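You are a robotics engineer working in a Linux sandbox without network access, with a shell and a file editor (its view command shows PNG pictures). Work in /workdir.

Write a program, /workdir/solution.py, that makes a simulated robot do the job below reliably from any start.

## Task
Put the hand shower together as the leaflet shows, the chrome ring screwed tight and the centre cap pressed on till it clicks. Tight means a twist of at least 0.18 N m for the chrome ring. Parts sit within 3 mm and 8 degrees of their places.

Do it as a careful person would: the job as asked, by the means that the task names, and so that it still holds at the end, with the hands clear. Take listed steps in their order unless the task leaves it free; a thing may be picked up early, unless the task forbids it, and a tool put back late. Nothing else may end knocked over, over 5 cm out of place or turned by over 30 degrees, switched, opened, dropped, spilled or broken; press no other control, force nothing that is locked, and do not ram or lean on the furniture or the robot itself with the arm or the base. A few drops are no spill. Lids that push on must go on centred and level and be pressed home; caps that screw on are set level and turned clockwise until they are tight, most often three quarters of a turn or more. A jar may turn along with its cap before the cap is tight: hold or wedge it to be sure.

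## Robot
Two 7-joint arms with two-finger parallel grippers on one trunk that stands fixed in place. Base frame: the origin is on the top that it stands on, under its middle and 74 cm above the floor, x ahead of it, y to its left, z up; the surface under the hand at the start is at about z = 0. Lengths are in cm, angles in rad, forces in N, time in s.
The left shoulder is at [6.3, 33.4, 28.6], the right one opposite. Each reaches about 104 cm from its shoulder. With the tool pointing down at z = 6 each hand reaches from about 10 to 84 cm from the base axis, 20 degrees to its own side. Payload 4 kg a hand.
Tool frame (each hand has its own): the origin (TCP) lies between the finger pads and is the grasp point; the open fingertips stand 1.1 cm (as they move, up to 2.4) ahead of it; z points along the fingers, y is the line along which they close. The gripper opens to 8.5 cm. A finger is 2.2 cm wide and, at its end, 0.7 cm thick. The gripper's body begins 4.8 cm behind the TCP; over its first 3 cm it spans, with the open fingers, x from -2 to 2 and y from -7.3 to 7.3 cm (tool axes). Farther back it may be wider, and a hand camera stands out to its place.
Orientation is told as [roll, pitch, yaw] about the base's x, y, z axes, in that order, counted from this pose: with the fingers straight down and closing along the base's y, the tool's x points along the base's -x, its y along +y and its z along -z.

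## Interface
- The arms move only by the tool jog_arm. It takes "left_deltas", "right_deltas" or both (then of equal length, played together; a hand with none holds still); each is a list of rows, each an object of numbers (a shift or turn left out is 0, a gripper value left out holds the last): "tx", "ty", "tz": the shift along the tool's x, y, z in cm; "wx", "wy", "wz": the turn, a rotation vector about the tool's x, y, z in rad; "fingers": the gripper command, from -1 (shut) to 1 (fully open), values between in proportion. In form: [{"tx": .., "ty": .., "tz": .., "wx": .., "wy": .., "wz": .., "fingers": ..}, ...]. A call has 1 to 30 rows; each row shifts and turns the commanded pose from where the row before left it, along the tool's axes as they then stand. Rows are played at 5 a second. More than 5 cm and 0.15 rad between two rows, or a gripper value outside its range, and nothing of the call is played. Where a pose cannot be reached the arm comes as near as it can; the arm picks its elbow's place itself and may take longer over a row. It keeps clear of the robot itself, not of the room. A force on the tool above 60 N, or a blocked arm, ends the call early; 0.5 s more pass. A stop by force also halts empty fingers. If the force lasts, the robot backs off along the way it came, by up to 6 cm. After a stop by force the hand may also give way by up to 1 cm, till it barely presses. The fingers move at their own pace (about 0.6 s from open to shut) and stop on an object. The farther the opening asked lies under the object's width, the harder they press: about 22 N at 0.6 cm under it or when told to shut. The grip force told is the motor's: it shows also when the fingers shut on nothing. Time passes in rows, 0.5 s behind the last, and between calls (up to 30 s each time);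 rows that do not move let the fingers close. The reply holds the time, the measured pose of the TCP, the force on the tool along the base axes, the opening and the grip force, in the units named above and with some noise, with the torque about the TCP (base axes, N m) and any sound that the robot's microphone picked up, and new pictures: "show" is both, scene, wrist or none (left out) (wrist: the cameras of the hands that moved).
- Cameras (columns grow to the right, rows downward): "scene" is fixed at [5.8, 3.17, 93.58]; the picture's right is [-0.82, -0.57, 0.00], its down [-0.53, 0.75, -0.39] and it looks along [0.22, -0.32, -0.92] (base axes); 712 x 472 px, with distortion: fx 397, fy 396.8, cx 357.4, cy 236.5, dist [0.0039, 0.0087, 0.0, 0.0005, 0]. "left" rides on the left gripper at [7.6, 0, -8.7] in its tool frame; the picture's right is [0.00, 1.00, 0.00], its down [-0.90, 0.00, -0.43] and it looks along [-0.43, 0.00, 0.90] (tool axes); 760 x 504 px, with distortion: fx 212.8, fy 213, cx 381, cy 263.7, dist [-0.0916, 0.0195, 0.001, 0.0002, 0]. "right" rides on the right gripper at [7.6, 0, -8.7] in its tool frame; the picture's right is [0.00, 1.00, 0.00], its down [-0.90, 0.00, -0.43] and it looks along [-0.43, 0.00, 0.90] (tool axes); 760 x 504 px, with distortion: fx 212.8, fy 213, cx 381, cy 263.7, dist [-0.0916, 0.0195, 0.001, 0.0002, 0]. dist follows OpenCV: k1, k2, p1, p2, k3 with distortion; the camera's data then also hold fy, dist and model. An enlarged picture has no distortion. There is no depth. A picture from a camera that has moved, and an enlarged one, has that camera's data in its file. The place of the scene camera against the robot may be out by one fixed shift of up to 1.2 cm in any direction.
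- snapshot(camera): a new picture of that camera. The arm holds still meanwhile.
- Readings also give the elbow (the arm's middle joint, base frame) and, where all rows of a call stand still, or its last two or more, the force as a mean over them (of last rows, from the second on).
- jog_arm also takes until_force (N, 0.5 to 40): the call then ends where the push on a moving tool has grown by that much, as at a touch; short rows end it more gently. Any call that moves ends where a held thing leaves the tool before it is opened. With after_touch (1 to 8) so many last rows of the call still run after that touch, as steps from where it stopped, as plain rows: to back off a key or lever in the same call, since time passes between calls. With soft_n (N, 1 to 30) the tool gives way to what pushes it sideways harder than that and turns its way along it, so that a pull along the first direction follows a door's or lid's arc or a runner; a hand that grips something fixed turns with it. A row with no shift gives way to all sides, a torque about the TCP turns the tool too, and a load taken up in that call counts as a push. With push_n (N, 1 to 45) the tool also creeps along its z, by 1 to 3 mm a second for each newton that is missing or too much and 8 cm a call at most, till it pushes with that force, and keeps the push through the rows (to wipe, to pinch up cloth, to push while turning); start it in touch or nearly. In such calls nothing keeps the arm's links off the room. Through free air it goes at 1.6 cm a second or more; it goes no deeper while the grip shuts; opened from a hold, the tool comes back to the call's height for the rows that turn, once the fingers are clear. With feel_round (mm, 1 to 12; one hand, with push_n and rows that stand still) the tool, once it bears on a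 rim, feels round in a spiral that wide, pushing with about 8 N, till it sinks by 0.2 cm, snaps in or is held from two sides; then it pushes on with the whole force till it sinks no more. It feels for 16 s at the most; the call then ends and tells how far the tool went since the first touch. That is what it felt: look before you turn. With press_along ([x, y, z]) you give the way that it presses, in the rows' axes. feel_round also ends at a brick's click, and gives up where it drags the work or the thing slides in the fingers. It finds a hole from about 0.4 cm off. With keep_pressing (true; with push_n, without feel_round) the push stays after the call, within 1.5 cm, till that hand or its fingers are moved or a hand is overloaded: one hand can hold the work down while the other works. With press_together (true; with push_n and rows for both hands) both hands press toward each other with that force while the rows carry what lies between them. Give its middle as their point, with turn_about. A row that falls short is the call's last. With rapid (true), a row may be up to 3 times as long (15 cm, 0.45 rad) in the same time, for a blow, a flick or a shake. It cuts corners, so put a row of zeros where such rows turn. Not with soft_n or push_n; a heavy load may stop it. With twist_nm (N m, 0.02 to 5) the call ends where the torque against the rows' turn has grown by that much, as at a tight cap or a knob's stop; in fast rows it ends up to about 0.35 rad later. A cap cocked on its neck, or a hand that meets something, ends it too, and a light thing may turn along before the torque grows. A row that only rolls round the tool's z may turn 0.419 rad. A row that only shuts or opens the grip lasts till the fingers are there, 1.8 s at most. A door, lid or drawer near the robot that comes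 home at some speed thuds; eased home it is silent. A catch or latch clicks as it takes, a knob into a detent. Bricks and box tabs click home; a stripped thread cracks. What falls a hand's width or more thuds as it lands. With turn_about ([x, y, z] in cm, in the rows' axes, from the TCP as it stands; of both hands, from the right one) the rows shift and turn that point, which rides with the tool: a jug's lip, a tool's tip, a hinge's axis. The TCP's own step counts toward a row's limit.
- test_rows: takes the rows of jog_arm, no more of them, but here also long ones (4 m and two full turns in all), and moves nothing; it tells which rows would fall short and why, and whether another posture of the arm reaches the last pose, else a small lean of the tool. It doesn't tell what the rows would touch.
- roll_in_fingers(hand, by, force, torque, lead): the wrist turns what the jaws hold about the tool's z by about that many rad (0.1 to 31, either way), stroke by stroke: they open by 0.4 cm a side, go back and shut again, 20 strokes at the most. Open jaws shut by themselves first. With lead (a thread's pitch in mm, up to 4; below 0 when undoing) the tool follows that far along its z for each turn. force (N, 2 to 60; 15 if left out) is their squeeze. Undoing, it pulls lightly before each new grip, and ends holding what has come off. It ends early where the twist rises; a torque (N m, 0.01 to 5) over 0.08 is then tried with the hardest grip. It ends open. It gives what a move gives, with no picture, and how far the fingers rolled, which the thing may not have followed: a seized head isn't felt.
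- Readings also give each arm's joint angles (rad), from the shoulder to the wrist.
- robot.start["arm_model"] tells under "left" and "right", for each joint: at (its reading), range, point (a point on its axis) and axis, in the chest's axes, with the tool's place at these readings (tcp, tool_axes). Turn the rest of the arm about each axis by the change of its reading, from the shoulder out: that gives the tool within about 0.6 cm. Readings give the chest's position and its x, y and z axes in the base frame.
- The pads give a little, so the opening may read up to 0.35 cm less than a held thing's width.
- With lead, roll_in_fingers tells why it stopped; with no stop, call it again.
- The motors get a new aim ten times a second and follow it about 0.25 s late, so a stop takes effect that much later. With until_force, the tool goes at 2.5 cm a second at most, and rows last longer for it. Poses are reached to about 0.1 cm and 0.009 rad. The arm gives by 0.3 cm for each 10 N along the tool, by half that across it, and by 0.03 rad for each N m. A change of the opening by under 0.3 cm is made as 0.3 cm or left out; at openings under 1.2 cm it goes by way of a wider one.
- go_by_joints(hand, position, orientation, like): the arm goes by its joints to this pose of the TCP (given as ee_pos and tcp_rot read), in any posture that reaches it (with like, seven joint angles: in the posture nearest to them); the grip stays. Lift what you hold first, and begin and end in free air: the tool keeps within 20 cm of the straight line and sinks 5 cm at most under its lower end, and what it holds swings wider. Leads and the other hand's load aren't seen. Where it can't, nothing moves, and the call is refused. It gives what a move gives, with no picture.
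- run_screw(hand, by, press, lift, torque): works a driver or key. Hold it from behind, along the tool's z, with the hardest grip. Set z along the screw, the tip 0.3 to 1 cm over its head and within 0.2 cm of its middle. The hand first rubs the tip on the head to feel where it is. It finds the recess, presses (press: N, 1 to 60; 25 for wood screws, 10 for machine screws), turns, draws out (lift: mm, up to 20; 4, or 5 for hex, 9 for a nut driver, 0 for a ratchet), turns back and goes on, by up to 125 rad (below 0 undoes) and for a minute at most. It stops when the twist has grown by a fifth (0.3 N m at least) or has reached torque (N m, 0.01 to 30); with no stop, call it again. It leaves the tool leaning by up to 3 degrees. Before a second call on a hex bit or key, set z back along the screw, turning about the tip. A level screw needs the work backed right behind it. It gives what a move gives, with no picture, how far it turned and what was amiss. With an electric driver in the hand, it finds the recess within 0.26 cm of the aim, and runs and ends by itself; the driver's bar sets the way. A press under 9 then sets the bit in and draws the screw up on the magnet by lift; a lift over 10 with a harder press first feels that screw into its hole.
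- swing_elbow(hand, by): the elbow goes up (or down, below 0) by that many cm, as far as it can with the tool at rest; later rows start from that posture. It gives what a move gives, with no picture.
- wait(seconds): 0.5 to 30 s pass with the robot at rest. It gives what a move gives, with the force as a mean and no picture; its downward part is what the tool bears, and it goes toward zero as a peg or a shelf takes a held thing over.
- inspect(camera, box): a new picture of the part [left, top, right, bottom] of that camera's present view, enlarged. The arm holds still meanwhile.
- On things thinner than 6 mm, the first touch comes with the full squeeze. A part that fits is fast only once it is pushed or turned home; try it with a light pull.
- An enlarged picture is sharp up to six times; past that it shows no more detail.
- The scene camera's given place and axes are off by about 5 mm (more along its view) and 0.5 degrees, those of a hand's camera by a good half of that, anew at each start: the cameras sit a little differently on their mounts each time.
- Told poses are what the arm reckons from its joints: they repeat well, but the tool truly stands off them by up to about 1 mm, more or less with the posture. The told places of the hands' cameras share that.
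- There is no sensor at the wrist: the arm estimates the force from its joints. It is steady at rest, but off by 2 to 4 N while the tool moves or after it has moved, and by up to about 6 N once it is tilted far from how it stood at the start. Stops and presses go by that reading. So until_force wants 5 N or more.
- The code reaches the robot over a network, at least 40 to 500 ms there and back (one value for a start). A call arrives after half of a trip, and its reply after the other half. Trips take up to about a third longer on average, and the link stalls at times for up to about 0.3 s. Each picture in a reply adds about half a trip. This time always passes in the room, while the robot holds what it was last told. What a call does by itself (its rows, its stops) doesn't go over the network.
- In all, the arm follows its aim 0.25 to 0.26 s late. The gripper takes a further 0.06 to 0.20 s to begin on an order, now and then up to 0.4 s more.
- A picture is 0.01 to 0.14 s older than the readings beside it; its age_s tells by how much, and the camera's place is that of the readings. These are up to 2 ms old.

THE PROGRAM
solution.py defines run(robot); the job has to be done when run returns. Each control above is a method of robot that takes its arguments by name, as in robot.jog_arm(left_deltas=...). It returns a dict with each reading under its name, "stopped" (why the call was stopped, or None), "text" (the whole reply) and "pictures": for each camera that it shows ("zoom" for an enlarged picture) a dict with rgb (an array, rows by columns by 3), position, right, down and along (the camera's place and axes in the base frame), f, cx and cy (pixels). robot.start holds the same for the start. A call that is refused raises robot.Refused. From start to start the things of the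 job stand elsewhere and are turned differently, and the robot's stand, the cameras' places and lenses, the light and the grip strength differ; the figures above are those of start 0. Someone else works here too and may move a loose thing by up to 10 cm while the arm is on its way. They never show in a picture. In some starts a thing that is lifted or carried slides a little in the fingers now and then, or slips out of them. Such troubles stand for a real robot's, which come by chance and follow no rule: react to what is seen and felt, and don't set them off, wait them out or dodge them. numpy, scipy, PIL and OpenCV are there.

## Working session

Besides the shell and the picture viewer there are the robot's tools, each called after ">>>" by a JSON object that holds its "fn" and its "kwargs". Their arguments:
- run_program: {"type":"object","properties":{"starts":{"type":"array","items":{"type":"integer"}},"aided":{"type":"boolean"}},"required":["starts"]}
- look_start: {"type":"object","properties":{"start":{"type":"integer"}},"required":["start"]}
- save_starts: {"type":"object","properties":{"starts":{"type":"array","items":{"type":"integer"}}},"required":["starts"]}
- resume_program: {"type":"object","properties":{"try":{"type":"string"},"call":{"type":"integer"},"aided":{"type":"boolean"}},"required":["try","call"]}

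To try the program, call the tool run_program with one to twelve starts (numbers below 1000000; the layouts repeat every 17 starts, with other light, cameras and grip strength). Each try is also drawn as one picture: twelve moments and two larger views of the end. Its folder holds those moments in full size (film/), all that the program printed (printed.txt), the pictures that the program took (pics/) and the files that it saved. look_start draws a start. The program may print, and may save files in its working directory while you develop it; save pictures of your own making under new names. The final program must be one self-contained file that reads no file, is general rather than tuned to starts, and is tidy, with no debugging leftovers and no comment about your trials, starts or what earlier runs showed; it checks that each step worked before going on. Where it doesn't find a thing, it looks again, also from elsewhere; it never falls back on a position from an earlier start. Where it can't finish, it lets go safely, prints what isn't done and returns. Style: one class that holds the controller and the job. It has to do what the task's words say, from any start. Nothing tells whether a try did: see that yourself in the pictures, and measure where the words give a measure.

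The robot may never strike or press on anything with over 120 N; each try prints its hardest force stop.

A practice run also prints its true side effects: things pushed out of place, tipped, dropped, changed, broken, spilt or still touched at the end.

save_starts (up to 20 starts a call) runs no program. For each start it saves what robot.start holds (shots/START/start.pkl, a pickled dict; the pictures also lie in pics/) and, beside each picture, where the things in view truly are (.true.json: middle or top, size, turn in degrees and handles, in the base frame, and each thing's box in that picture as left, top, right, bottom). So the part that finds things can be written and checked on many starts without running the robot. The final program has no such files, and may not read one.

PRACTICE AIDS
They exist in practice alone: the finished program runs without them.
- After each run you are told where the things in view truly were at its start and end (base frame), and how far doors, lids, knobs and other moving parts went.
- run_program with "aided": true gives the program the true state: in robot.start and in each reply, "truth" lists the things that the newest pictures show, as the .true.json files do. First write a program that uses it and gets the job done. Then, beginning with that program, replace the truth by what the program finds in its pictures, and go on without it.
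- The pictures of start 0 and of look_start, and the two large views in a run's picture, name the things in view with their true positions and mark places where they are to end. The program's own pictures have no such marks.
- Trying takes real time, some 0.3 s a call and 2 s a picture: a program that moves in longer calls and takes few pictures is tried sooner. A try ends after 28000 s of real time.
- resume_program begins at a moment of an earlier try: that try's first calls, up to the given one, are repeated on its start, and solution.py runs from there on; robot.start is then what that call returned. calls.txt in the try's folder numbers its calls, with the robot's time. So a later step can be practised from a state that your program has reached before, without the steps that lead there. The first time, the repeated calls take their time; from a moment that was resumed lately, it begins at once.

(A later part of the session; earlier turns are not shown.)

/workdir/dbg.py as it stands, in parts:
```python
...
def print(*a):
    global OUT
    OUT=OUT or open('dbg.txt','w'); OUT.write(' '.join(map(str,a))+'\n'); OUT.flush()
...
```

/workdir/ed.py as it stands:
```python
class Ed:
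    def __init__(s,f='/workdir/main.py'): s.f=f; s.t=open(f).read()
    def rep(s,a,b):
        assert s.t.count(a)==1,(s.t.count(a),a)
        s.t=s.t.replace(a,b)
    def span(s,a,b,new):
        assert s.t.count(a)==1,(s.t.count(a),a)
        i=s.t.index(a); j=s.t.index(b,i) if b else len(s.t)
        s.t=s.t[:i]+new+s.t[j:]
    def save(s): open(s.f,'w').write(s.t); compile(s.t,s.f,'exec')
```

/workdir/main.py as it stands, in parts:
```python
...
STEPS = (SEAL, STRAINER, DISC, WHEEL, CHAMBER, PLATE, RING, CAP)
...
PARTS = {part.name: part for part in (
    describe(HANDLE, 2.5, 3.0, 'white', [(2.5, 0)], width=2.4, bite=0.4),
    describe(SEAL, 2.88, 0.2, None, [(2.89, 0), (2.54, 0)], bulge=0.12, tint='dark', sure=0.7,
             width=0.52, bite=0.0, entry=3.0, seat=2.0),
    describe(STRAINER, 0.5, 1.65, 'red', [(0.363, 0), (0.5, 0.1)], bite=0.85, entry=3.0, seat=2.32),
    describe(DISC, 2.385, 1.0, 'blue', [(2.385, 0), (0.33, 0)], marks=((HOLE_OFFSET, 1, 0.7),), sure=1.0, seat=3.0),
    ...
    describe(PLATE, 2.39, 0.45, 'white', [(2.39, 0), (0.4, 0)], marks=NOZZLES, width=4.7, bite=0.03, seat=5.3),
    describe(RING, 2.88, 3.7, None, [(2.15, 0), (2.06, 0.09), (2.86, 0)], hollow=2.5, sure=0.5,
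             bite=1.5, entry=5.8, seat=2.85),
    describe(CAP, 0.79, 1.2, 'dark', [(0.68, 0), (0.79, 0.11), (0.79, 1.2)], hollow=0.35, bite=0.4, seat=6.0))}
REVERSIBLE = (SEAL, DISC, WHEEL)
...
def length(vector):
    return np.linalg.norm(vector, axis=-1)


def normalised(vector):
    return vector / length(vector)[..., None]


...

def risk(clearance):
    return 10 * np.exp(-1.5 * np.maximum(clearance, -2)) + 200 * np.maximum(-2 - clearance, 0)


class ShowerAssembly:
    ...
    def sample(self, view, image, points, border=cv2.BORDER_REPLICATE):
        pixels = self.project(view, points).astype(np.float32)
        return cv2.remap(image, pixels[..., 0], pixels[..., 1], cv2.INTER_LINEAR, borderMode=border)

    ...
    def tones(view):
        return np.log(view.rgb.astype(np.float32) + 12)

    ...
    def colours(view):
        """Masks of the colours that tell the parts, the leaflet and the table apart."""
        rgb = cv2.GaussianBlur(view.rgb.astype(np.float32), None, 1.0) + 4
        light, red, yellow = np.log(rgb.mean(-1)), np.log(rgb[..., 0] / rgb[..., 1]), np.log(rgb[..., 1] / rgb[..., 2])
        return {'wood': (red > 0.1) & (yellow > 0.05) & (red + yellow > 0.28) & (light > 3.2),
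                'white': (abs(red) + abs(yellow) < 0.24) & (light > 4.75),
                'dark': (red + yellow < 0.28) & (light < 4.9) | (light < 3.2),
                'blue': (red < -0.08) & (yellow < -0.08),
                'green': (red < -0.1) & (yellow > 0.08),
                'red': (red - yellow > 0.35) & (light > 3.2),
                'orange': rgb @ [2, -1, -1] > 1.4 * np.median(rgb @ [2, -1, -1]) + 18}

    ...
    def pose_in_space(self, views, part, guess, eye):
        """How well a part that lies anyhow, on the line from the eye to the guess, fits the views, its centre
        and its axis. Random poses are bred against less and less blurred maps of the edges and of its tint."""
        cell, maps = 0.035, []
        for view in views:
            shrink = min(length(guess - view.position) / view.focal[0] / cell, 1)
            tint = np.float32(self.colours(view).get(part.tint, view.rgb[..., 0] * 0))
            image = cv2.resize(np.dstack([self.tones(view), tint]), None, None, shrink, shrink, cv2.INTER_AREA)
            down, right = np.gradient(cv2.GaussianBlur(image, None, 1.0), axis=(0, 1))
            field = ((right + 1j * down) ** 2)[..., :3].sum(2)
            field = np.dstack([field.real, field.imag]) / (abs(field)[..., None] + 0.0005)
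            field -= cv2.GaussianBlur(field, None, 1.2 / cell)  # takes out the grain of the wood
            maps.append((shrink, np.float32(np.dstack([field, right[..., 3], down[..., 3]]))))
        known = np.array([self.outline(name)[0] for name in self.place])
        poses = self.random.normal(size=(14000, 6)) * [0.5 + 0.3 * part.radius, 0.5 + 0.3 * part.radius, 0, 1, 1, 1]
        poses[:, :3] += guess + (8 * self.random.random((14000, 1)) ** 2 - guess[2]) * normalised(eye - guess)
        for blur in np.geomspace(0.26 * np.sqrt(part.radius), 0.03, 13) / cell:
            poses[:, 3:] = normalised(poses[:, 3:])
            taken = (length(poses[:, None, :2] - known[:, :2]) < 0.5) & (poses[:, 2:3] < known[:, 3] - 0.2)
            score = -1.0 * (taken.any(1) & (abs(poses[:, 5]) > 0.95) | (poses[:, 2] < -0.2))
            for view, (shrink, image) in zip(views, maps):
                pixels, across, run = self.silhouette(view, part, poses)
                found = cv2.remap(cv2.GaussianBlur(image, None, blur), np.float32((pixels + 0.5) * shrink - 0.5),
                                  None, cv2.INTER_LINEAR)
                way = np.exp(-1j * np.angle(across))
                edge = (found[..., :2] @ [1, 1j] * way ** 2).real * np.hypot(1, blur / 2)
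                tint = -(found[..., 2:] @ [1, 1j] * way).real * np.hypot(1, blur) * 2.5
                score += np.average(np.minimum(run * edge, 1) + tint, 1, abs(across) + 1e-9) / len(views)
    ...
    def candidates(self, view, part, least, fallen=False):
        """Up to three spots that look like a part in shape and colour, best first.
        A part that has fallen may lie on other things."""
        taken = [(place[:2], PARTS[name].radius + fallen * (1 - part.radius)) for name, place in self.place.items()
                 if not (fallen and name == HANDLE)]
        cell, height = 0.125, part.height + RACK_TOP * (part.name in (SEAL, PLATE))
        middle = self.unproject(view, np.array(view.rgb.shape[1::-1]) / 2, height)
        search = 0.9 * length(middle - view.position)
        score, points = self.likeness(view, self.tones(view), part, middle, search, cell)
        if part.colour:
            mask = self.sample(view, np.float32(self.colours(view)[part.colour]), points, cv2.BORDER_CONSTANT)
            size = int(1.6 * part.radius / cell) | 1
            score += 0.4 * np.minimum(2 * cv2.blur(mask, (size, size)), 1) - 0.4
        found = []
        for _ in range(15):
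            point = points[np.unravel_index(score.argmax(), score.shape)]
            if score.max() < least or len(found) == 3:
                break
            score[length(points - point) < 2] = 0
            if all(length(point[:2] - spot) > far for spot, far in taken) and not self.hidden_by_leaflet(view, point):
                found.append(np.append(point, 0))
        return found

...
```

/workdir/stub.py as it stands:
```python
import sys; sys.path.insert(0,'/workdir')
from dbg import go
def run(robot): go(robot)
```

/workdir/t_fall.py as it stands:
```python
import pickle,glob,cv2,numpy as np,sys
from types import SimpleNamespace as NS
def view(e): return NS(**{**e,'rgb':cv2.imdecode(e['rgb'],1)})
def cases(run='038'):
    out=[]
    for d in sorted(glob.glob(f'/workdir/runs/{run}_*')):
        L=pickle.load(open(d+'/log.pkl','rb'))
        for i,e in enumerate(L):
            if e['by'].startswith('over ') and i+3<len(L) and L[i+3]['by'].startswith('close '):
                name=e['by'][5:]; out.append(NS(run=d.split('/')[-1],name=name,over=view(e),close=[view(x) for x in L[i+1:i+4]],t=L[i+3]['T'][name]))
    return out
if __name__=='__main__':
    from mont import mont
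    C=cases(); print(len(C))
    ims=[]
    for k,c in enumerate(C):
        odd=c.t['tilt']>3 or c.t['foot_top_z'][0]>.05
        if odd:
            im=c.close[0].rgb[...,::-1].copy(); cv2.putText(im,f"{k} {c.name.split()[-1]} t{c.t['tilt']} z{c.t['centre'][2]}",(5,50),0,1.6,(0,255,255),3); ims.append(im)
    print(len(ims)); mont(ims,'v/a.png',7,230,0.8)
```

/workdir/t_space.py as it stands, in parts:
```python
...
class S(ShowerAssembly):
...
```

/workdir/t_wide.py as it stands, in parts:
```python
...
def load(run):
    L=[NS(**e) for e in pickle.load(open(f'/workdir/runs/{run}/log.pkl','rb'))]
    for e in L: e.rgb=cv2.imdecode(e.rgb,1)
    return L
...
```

View /workdir/v/a.png

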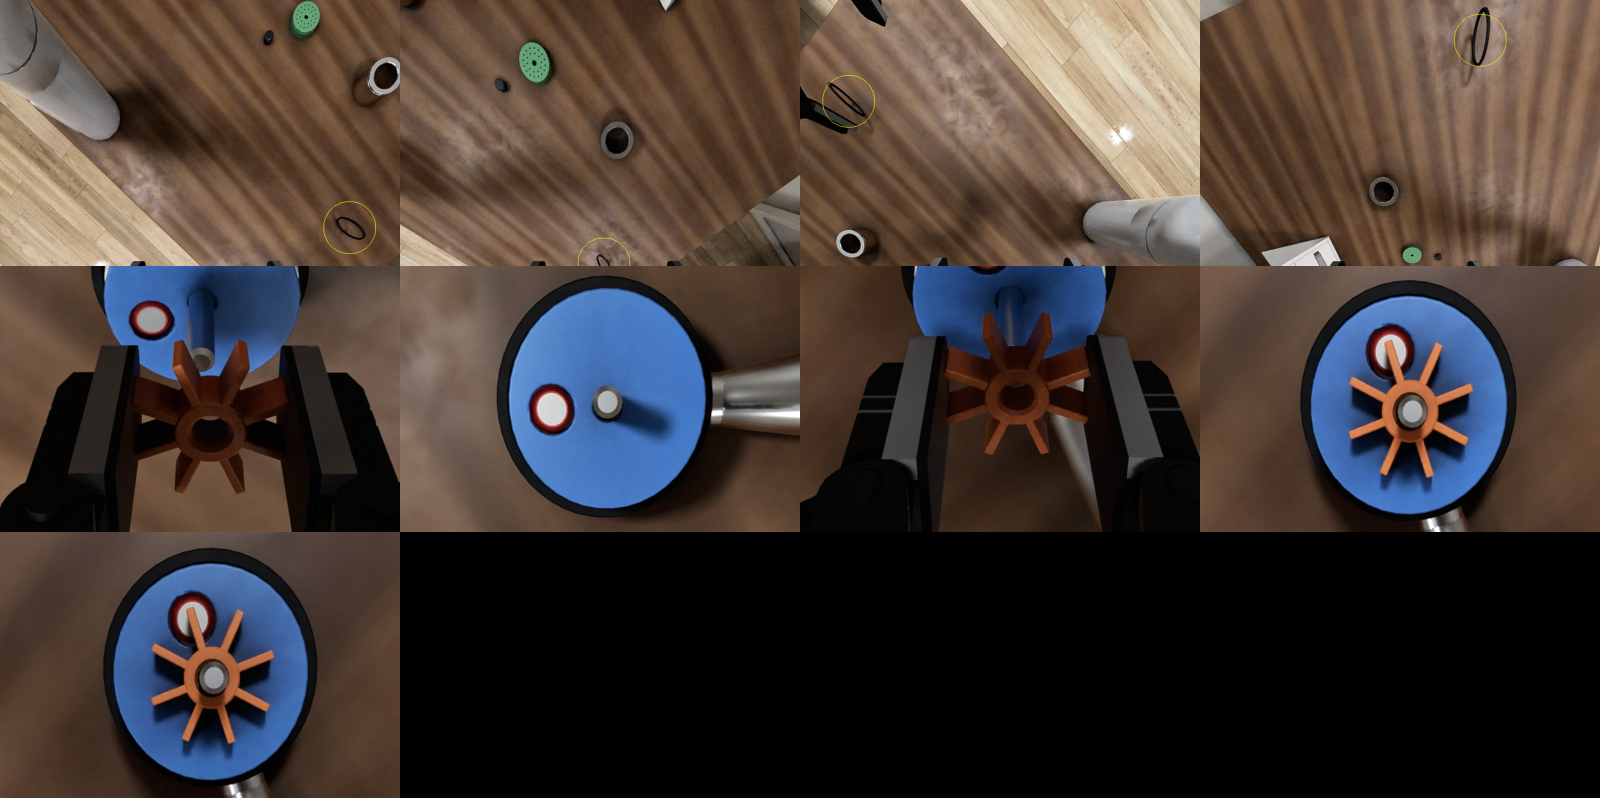

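```bash
cd /workdir && python3 - <<'E'
from ed import Ed
e=Ed()
e.rep("""        return {'wood': (red""","""        dark = (red + yellow < 0.28) & (light < 4.9) | (light < 3.2)
        return {'wood': (red""")
e.rep("""                'dark': (red + yellow < 0.28) & (light < 4.9) | (light < 3.2),
""","""                'dark': dark,
                'black': dark & (light < np.median(light) - 0.35),
                'grey': abs(red) + abs(yellow) < 0.28,
""")
e.rep("bulge=0.12, tint='dark'","bulge=0.12, tint='black'")
e.rep("(0.79, 1.2)], hollow=0.35, bite=0.4, seat=6.0))}","(0.79, 1.2)], tint='black', hollow=0.35,\n             bite=0.4, seat=6.0))}")
e.rep("hollow=2.5, sure=0.5,","tint='grey', hollow=2.5, sure=0.5,")
e.rep("def risk(clearance):",'''def extent(part, slope):
    """How far a part reaches from its centre in a direction that has this share along its axis."""
    slope = np.minimum(abs(slope), 1)
    return part.radius * np.sqrt(1 - slope ** 2) + part.height / 2 * slope


def risk(clearance):''')
e.rep("| (poses[:, 2] < -0.2))","| (poses[:, 2] < extent(part, poses[:, 5]) - 0.5))")
e.rep("""        poses[:, :3] += guess + (8 * self.random.random((14000, 1)) ** 2 - guess[2]) * normalised(eye - guess)
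""","""        heights = extent(part, normalised(poses[:, 3:])[:, 2:]) + 7 * self.random.random((len(poses), 1)) ** 3
        poses[:, :3] += guess + (heights - guess[2]) * (eye - guess) / (eye - guess)[2]
""")
e.rep("""            tint = np.float32(self.colours(view).get(part.tint, view.rgb[..., 0] * 0))
            image = cv2.resize(np.dstack([self.tones(view), tint]), None, None, shrink, shrink, cv2.INTER_AREA)
""","""            image = np.dstack([self.tones(view), self.colours(view)[part.tint]])
            image = cv2.resize(image, None, None, shrink, shrink, cv2.INTER_AREA)
""")
e.span("        if part.colour:\n            mask = self.sample(view, np.float32(self.colours(view)[part.colour]), points, cv2.BORDER_CONSTANT)","        found = []",'''        if fallen or part.colour:
            mask = np.float32(self.colours(view)[part.tint if fallen else part.colour])
            size = int(1.6 * part.radius / cell) | 1
            share = cv2.blur(self.sample(view, mask, points, cv2.BORDER_CONSTANT), (size, size))
            score += 0.7 * share / (share + 0.06) - 0.5 if fallen else 0.4 * np.minimum(2 * share, 1) - 0.4
        score[np.min([length(points - shoulder * [1, 1, 0]) for shoulder in self.shoulder.values()], 0) > 95] = 0
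''')
e.save()
E
cat > t_junk.py <<'E'
from t_space import *
from t_fall import view
import glob,os
from types import SimpleNamespace as NS
def triples(d):
    L=pickle.load(open(d+'/log.pkl','rb')); M=pickle.load(open(sorted(glob.glob(d+'/mishap*.pkl'))[2],'rb')); out=[]; wide=None; cur=[]
    for e in L:
        if e['by'].endswith('/seek'): wide=e; cur=[]
        elif e['by']=='seek/close_up':
            cur.append(e)
            if len(cur)==3: out.append((wide,cur,M)); cur=[]
    return out
def aimed(vs):
    A=np.zeros((3,3)); b=np.zeros(3)
    for v in vs:
        d=normalised(np.append((np.array(v.rgb.shape[1::-1])/2-v.middle)/v.focal,1)@v.axes.T); P=np.eye(3)-np.outer(d,d); A+=P; b+=P@v.position
    return np.linalg.solve(A,b)
def job(a):
    k,name=a; wide,cur,M=J[k]; s=S(NS(over=NS(known=M['place'],room=(M['leaflet'],M['wall']))),name); s.top=M['top']
    vs=[view(e) for e in cur]; g=aimed(vs); g[2]=PARTS[name].height
    sc,p,ax=s.pose_in_space(vs,PARTS[name],g,wide['position'])
    t=cur[-1]['T'][name]
    if length(p-t['centre'])<1.5: return name,(0,)
    return name,(round(float(sc),2),k,p.round(0).astype(int).tolist(),int(np.degrees(np.arccos(abs(ax[2])))))
if __name__=='__main__':
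    import multiprocessing as mp
    cv2.setNumThreads(1)
    J=triples('runs/039_start54')[::3][:45]+triples('runs/039_start57')[::2]; print(len(J))
    names=[n for n in STEPS if n.split()[0] in sys.argv[1:]]
    with mp.Pool(2) as P: R=P.map(job,[(k,n) for n in names for k in range(len(J))])
    for n in names: print(n,sorted([r for m,r in R if m==n])[::-1][:7])
E
python3 t_space.py pos seal centre chrome; time python3 t_junk.py seal chrome centre
```

```text
2 centre t86 f-0.4 e0.26 -2 sc 0.95 FLAT          19 centre t0 f3.0 e0.07 3 sc 1.00                 26 centre t0 f0.0 e0.20 2 sc 1.11 FLAT            
37 centre t180 f0.0 e0.11 -7 sc 1.12              47 centre t180 f0.0 e0.08 -6 sc 1.16              8 chrome t11 f0.2 e0.09 -4 sc 0.70                
20 chrome t0 f0.0 e0.07 2 sc 0.82 FLAT            25 chrome t27 f-0.4 e0.22 -2 sc 0.72              35 chrome t174 f-0.1 e0.07 1 sc 0.49              
48 chrome t0 f0.0 e0.14 2 sc 0.79 FLAT            0 seal t41 f-0.8 e0.15 -2 sc 1.20                 5 seal t12 f-0.1 e0.25 0 sc 1.37 FLAT             
12 seal t46 f-0.8 e0.20 -4 sc 1.07                14 seal t35 f-0.6 e0.16 -3 sc 1.12                17 seal t0 f0.0 e0.23 3 sc 1.42 FLAT              
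24 seal t19 f0.1 e0.16 -1 sc 1.31 FLAT            29 seal t44 f-0.1 e0.12 -1 sc 1.11                33 seal t52 f-0.8 e0.09 -1 sc 0.79                
41 seal t43 f-0.6 e0.16 -2 sc 1.12                43 seal t20 f-0.2 e0.22 -2 sc 1.39 FLAT           75
seal ring [(0.67, 39, [9, 21, 1], 9), (0.65, 4, [10, 21, 1], 9), (0.62, 16, [-7, 43, 2], 84), (0.6, 10, [9, 21, 1], 11), (0.59, 12, [52, -82, 3], 82), (0.56, 46, [25, 6, 3], 71), (0.54, 67, [23, 7, 3], 81)]
chrome ring [(0.61, 69, [50, 22, 3], 84), (0.61, 49, [42, 22, 3], 82), (0.58, 56, [72, 19, 3], 71), (0.57, 55, [49, 20, 3], 69), (0.53, 65, [73, 20, 3], 73), (0.53, 12, [53, -83, 3], 82), (0.51, 16, [-8, 39, 3], 83)]
centre cap [(0.62, 37, [4, 38, 1], 59), (0.61, 21, [63, -28, 1], 73), (0.6, 22, [-6, 44, 0], 71), (0.58, 60, [30, 14, 0], 68), (0.57, 11, [59, -29, 4], 64), (0.57, 4, [10, 22, 1], 26), (0.55, 10, [10, 22, 1], 41)]
real	7m2.739s
user	12m30.434s
sys	0m53.244s
```

```bash
cd /workdir && ls && wc -l main.py dbg.py stub.py && sed -n 1,330p main.py
```

```text
__pycache__
an1.py
an2.py
cal5.npy
dbg.py
dev0.py
dev1.py
dev2.py
dev3.py
e1.py
ed.py
exp031.py
exp035.py
exp_drop.py
lay.py
main.py
main_old1.py
main_old2.py
main_v1.py
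main_v2.py
main_v3.py
main_v4.py
mont.py
pics
rep.py
runs
shots
solution.py
start0
stub.py
t_cand.py
t_close.py
t_fall.py
t_jam.py
t_junk.py
t_meas.py
t_mis.py
t_plan.py
t_rect.py
t_room.py
t_seat.py
t_space.py
t_tmp.py
t_wall.py
t_wheel.py
t_wide.py
t_wm.py
t_x.py
v
 1405 main.py
  119 dbg.py
    3 stub.py
 1527 total
"""Puts a hand shower together with two arms.

Lengths are in cm and angles in rad, in the base frame.
A hand's pose is [x, y, z, heading, lean]: heading points from the TCP to the hand's camera as
seen from above, and lean tips the fingers from straight down toward that heading.
A part's place is [x, y, z, turn]: the middle of its top face, and the direction of its marks.
The handle's place is that of its neck, with the turn pointing to the side hole, away from the shaft.
A grip is [x, y, z, heading, lean]: the part's place in the tool's frame, the heading counted from
the part's turn, and the lean at which the part hangs level.
"""
from contextlib import suppress
from types import SimpleNamespace

import cv2
import numpy as np
from scipy.optimize import least_squares
from scipy.spatial.transform import Rotation

HANDLE, SEAL, STRAINER, DISC, WHEEL = 'handle', 'seal ring', 'inlet strainer', 'diverter disc', 'pulse wheel'
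CHAMBER, PLATE, RING, CAP = 'spray chamber', 'nozzle plate', 'chrome ring', 'centre cap'
STEPS = (SEAL, STRAINER, DISC, WHEEL, CHAMBER, PLATE, RING, CAP)
SEARCH_ORDER = (DISC, CHAMBER, PLATE, HANDLE, RING, SEAL, WHEEL, STRAINER, CAP)


def describe(name, radius, height, colour, rims, **details):
    """A part. Its top shows `colour`, and round edges at `rims` (radius, depth under the top), which
    spread by `bulge` when seen at a slant. `marks` are circles of spots (distance, count, size),
    `vanes` distances at which its edges run outward, `tint` the colour that fills its outline, and
    `hollow` the radius of an edge that shows only when it lies upside down. When it lies askew,
    a fit of `sure` tells it from other things.
    The fingers take it `width` apart and reach down to `bite` over its bottom. Going on, its
    bottom meets the head at the height `entry`, and it is let go of at `seat`."""
    part = SimpleNamespace(name=name, radius=radius, height=height, colour=colour, rims=rims, bulge=0.0, marks=(),
                           vanes=(), tint=colour, hollow=None, sure=0.85, width=2 * radius, bite=0.1,
                           entry=POST_TOP, seat=0.0)
    vars(part).update(details)
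    part.period = 2 * np.pi / np.gcd.reduce([count for _, count, _ in part.marks] or [24])
    return part


def on_top(part, height):
    """How the head looks with that part uppermost; its middle may be hidden."""
    return describe(HANDLE, part.radius, height, part.colour, [rim for rim in part.rims if rim[0] > 2])


POST_TOP, HOLE_OFFSET, RACK_TOP, SEAL_TOP, SEAL_DROP, THREAD_SINK = 6.7, 1.35, 1.1, 2.4, 1.1, 0.45
NOZZLES = ((1.15, 10, 0.1), (1.75, 16, 0.1))
HOLE = describe('side hole', 0.55, 0.0, None, [(0.55, 0)])
PARTS = {part.name: part for part in (
    describe(HANDLE, 2.5, 3.0, 'white', [(2.5, 0)], width=2.4, bite=0.4),
    describe(SEAL, 2.88, 0.2, None, [(2.89, 0), (2.54, 0)], bulge=0.12, tint='black', sure=0.7,
             width=0.52, bite=0.0, entry=3.0, seat=2.0),
    describe(STRAINER, 0.5, 1.65, 'red', [(0.363, 0), (0.5, 0.1)], bite=0.85, entry=3.0, seat=2.32),
    describe(DISC, 2.385, 1.0, 'blue', [(2.385, 0), (0.33, 0)], marks=((HOLE_OFFSET, 1, 0.7),), sure=1.0, seat=3.0),
    describe(WHEEL, 1.5, 0.9, None, [(0.62, 0), (0.385, 0)], marks=((1.2, 8, 0.08),), vanes=(0.95, 1.25),
             tint='orange', sure=0.36, width=2.85, seat=4.0),
    describe(CHAMBER, 2.385, 1.3, 'green', [(2.385, 0), (0.4, 0)], marks=NOZZLES, hollow=1.85, sure=0.72, seat=4.0),
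    describe(PLATE, 2.39, 0.45, 'white', [(2.39, 0), (0.4, 0)], marks=NOZZLES, width=4.7, bite=0.03, seat=5.3),
    describe(RING, 2.88, 3.7, None, [(2.15, 0), (2.06, 0.09), (2.86, 0)], tint='grey', hollow=2.5, sure=0.5,
             bite=1.5, entry=5.8, seat=2.85),
    describe(CAP, 0.79, 1.2, 'dark', [(0.68, 0), (0.79, 0.11), (0.79, 1.2)], tint='black', hollow=0.35,
             bite=0.4, seat=6.0))}
REVERSIBLE = (SEAL, DISC, WHEEL)
LEAFLET_HALF_WIDTH, LEAFLET_HEIGHT, LEAFLET_DEPTH, LEAFLET_SLOPE = 21.0, 26.5, 19.3, np.radians(60)
SURVEY_SPOTS = ((46, 0), (20, 0), (75, 0), (28, -44), (28, 40), (58, -34), (58, 34))

OTHER = {'left': 'right', 'right': 'left'}
SIDE = {'left': 1, 'right': -1}
UPPER_ARM, FOREARM, WRIST_TO_TCP, OPEN = 42.1, 31.4, 30.9, 8.5
WRIST, ELBOW = -8, -4  # their indices among the balls that cover an arm
POSE_SCALE = np.array([1, 1, 1, 4, 20])  # makes the difference of two poses a length
CLEAR_VIEW = (150, 0, 602, 300)  # the part of a hand camera's picture that the fingers leave free
HOVER, CARRY, FINGER_PLAY, TIGHT_NM, ATTEMPTS = 7.0, 2.5, 1.6, 0.45, 10


def unit(angle):
    return np.stack([np.cos(angle), np.sin(angle), np.zeros(np.shape(angle))], -1)


def wrap(angle, period=2 * np.pi):
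    return (angle + period / 2) % period - period / 2


def bearing(vector):
    return np.arctan2(vector[..., 1], vector[..., 0])


def length(vector):
    return np.linalg.norm(vector, axis=-1)


def normalised(vector):
    return vector / length(vector)[..., None]


def grid(*axes):
    return np.stack(np.meshgrid(*axes, indexing='ij'), -1).reshape(-1, len(axes)).astype(float)


def raised(poses, by):
    return poses + np.array([0, 0, by, 0, 0])


def tool_axes(poses):
    """The tool's x, y and z as columns."""
    ahead, up = unit(poses[..., 3]), np.array([0, 0, 1.0])
    cos, sin = np.cos(poses[..., 4:5]), np.sin(poses[..., 4:5])
    return np.stack([ahead * cos + up * sin, np.cross(ahead, up), ahead * sin - up * cos], -1)


def holding(places, grips):
    """The poses of a hand that has a part at these places in these grips."""
    poses = grips + places[..., 3:] * np.array([0, 0, 0, 1, 0])
    poses[..., :3] = places[..., :3] - (tool_axes(poses) @ grips[..., :3, None])[..., 0]
    return poses


def fingertip(opening):
    """How far the fingertips stand ahead of the TCP."""
    return np.sqrt(5.715 ** 2 - (opening / 2 - 0.49) ** 2) - 3.23


def extent(part, slope):
    """How far a part reaches from its centre in a direction that has this share along its axis."""
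    slope = np.minimum(abs(slope), 1)
    return part.radius * np.sqrt(1 - slope ** 2) + part.height / 2 * slope


def risk(clearance):
    return 10 * np.exp(-1.5 * np.maximum(clearance, -2)) + 200 * np.maximum(-2 - clearance, 0)


class ShowerAssembly:
    def __init__(self, robot):
        self.robot = robot
        self.state = dict(robot.start)
        self.random = np.random.default_rng(0)
        self.shoulder, self.aim, self.commanded, self.mount = {}, {}, {}, {}
        self.camera_error = {}
        self.held = dict.fromkeys(SIDE)
        self.stuck = {hand: [] for hand in SIDE}
        self.trail = np.array(SURVEY_SPOTS[0])
        self.place = {}
        self.top = PARTS[HANDLE]
        self.done = []
        self.leaflet = self.wall = None
        self.rack = []
        for hand, side in SIDE.items():
            joints = robot.start['arm_model'][hand]['point']
            self.shoulder[hand] = np.array([*joints[0][:2], joints[1][2]]) + robot.start['chest position']
            position, axes = self.commanded[hand] = self.measured(hand)
            heading = bearing(position - self.shoulder[hand]) - side * self.state[hand + '_joint angles'][6]
            self.aim[hand] = np.array([*position, heading + wrap(bearing(axes[:, 0]) - heading), 0])
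            camera = self.view(robot.start['pictures'][hand])
            self.mount[hand] = (camera.position - position) @ axes, axes.T @ camera.axes

    # ------------------------------------------------------------------ moving

    def measured(self, hand):
        axes = Rotation.from_euler('xyz', self.state[hand + '_tcp_rot']).as_matrix() * [-1, 1, -1]
        return np.array(self.state[hand + '_ee_pos'], float), axes

    def jog(self, hand, rows, **options):
        reply = self.robot.jog_arm(**{hand + '_deltas': rows}, **options)
        self.state.update(reply)
        return reply

    def set_fingers(self, hand, opening):
        self.jog(hand, [{'fingers': float(np.clip(2 * opening / OPEN - 1, -1, 1))}])
        return self.state[hand + '_width']

    def resync(self, hand, turned=False):
        """Takes up the measured pose after a call that left the planned one."""
        position, axes = self.measured(hand)
        self.commanded[hand] = position, axes if turned else self.commanded[hand][1]
        heading = self.aim[hand][3] + turned * wrap(bearing(axes[:, 0]) - self.aim[hand][3])
        self.aim[hand] = np.array([*position, heading, self.aim[hand][4]])

    @staticmethod
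    def between(corners, step=4.0, turn=0.13):
        """Poses along straight lines through the corners, with a pause at each corner."""
        poses = []
        for a, b in zip(corners, corners[1:]):
            count = int(np.ceil(max(length((b - a)[:3]) / step, length((b - a)[3:]) / turn)))
            if count:
                poses += [*np.linspace(a, b, count + 1)[1:], b]
        return np.array(poses or corners[-1:])

    def around(self, hand, corners, *steps):
        """The same along curves round the shoulder."""
        corners, centre = np.array(corners), self.shoulder[hand][:2]
        far, azimuth = length(corners[:, :2] - centre), bearing(corners[:, :2] - centre)
        poses = self.between(np.column_stack([far, far.max() * azimuth, corners[:, 2:]]), *steps)
        poses[:, :2] = centre + poses[:, :1] * unit(poses[:, 1] / far.max())[:, :2]
        return poses

    def rows_to(self, hand, pose):
        """The rows that take the commanded pose on to this one."""
        position, axes = self.commanded[hand]
        self.aim[hand], self.commanded[hand] = pose, (pose[:3], tool_axes(pose))
        turn = Rotation.from_matrix(axes.T @ tool_axes(pose)).as_rotvec()
        count = int(length(turn) / 0.145) + 1
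        rows = [dict(zip(('wx', 'wy', 'wz'), map(float, turn / count))) for _ in range(count)]
        rows[0].update(zip(('tx', 'ty', 'tz'), map(float, (pose[:3] - position) @ axes)))
        return rows

    def follow(self, hand, poses, **options):
        """Plays the poses as rows. Returns why the robot stopped early, if it did."""
        for first in range(0, len(poses), 24):
            rows = [row for pose in poses[first:first + 24] for row in self.rows_to(hand, pose)]
            stopped = self.jog(hand, rows, **options)['stopped']
            if stopped:
                self.resync(hand, turned='until_force' not in options)
            self.check_load(hand)
            if stopped:
                return stopped
        return None

    def glide(self, hand, poses):
        """Goes through free air. A hand that gets stuck goes back a little, and later plans shun that spot."""
        way = np.vstack([self.aim[hand], poses])
        stopped = self.follow(hand, poses)
        position, axes = self.measured(hand)
        miss = length(position - poses[-1, :3])
        twist = Rotation.from_matrix(axes.T @ tool_axes(poses[-1])).magnitude()
        if not stopped and (miss > 0.2 or twist > 0.014):
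            self.resync(hand, turned=twist > 0.014)
        if stopped or miss > 1.0 or twist > 0.1:
            self.stuck[hand].append(self.aim[hand])
            reached = length((way - self.aim[hand]) * POSE_SCALE).argmin()
            self.follow(hand, self.between([self.aim[hand], way[max(reached - 3, 0)]]))
            self.resync(hand, turned=True)
            raise RuntimeError(f'the {hand} hand did not get where it was sent ({stopped or "it fell short"})')

    def move(self, hand, *corners):
        self.glide(hand, self.between([self.aim[hand], *corners]))

    def settle(self, hand, pose, within=0.045):
        """Goes to the pose and takes out what the arm's slack leaves over."""
        for _ in range(5):
            self.move(hand, pose)
            miss = pose[:3] - self.measured(hand)[0]
            if length(miss[:2]) < within and abs(miss[2]) < 1.5 * within:
                return
            self.commanded[hand] = pose[:3] - 0.8 * miss, self.commanded[hand][1]

    def lower(self, hand, to, step=0.15):
        """Goes straight down to that height or to a touch. Returns the height reached."""
        goal = raised(self.aim[hand], to - self.aim[hand][2])
        self.follow(hand, self.between([self.aim[hand], goal], step), until_force=6)
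        return self.measured(hand)[0][2]

    def press(self, hand, rows, **options):
        """Plays rows that push on something, then takes the push off."""
        reply = self.jog(hand, rows, **options)
        self.resync(hand, turned=any('wz' in row for row in rows))
        self.check_load(hand)
        return reply

    def back_off(self, hand):
        """Rises from a push, whatever the arm has given under it."""
        self.follow(hand, self.between([self.aim[hand], raised(self.aim[hand], 3)]))
        self.resync(hand)
        self.lift(hand, HOVER - 3)

    def lift(self, hand, by):
        self.move(hand, raised(self.aim[hand], by))

    # ---------------------------------------------------------------- planning

    def unwound(self, hand, poses):
        """The same poses with headings inside the wrist's range."""
        poses = np.array(poses, float)
        middle = bearing(poses[..., :3] - self.shoulder[hand])
        poses[..., 3] = middle + wrap(poses[..., 3] - middle)
        return poses

    def body(self, hand, poses, opening=None):
        """Balls (centres, radii) that cover the hand, its load and the arm with its elbow up,
        and how far the joints are from their ends, as a length."""
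        opening = self.state[hand + '_width'] if opening is None else opening
        half, tip = opening / 2, fingertip(opening)
        finger = [(0.55, half + 0.35, tip - 0.5, 0.55), (-0.55, half + 0.35, tip - 0.5, 0.55),
                  (0, half + 0.6, tip - 2, 1.2), (0, half + 1.3, tip - 4, 1.6), (0, half / 2 + 3.1, -5, 2.1),
                  (0, 4.6, -7.5, 2.2)]
        balls = [(x, side * y, z, r) for x, y, z, r in finger for side in (1, -1)]
        balls += self.held[hand].balls if self.held[hand] else []
        balls += [(0, 0, -8.5, 3.9), (8, 0, -10, 3), (0, 0, -13, 4.6), (5, 0, -19, 4.5), (0, 0, -19, 4.8),
                  (0, 0, -25, 5), (0, 0, -WRIST_TO_TCP, 5.5)]
        balls, axes = np.array(balls), tool_axes(poses)
        centres = poses[:, None, :3] + balls[:, :3] @ axes.transpose(0, 2, 1)

        shoulder, wrist, along = self.shoulder[hand], centres[:, -1], axes[..., 2]
        span = length(wrist - shoulder)
        out = (wrist - shoulder) / span[:, None]
        across = unit(bearing(out) + np.pi / 2)
        bend = np.arccos(np.clip((UPPER_ARM ** 2 + span ** 2 - FOREARM ** 2) / (2 * UPPER_ARM * span), -1, 1))[:, None]
        elbow = shoulder + UPPER_ARM * (out * np.cos(bend) + np.cross(out, across) * np.sin(bend))
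        forearm = (wrist - elbow) / length(wrist - elbow)[:, None]
        hinge = np.cross(forearm, along)
        roll = poses[:, 3] - bearing(out)
        roll += wrap(np.arctan2((axes[..., 0] * hinge).sum(1), -(axes[..., 1] * hinge).sum(1)) - roll)
        slack = np.min([2 * (72.9 - span), span - 24.8, 12 * (2.9 - abs(roll)), 15 * (length(hinge) - 0.2),
                        15 * ((hinge * across).sum(1) + 0.5 * length(hinge)),
                        15 * (2.0 - np.arccos(np.clip((forearm * along).sum(1), -1, 1))),
                        np.maximum(((elbow - shoulder) * unit(bearing(out))).sum(1) - 4, 1.8)], 0)

        links = [wrist + (elbow - wrist) * part for part in (0.25, 0.5, 0.75, 1)]
        links += [elbow + (shoulder - elbow) * part for part in (0.2, 0.4, 0.6)]
        radii = np.append(balls[:, 3], (5, 5, 5.5, 7, 6, 5.5, 5.5))
        return np.concatenate([centres, np.stack(links, 1)], 1), radii, slack

    def outline(self, name, place=None):
        """Upright cylinders (x, y, radius, top) that cover a part."""
        x, y, z, turn = self.place[name] if place is None else place
        if name != HANDLE:
            return [(x, y, PARTS[name].radius + 0.2, z + 0.2)]
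        shaft = [(x - far * np.cos(turn), y - far * np.sin(turn), 1.8, 3.3) for far in np.arange(4, 19, 2)]
        return [(x, y, 3.1, self.top.height + 0.3), (x, y, 0.8, POST_TOP + 0.6), *shaft]

    def obstacles(self, skip=(), mover=None):
        fixed = [(0, 0, 4.8, 10), (-4, 0, 3, 30), (-9, 0, 4, 100)]
        fixed += [(*self.shoulder[hand][:2], 8.5 if hand != mover else 5, self.shoulder[hand][2] + 4) for hand in SIDE]
        fixed += [] if {SEAL, PLATE} & set(skip) else [(x, y, 4.2, RACK_TOP - 0.3) for x, y in self.rack]
        return np.array(fixed + [c for name in self.place if name not in skip for c in self.outline(name)])

    def room_distance(self, points):
        """How far points are from the leaflet and from the wall."""
        foot, away = self.leaflet
        behind = (points - foot) @ unit(away)
```

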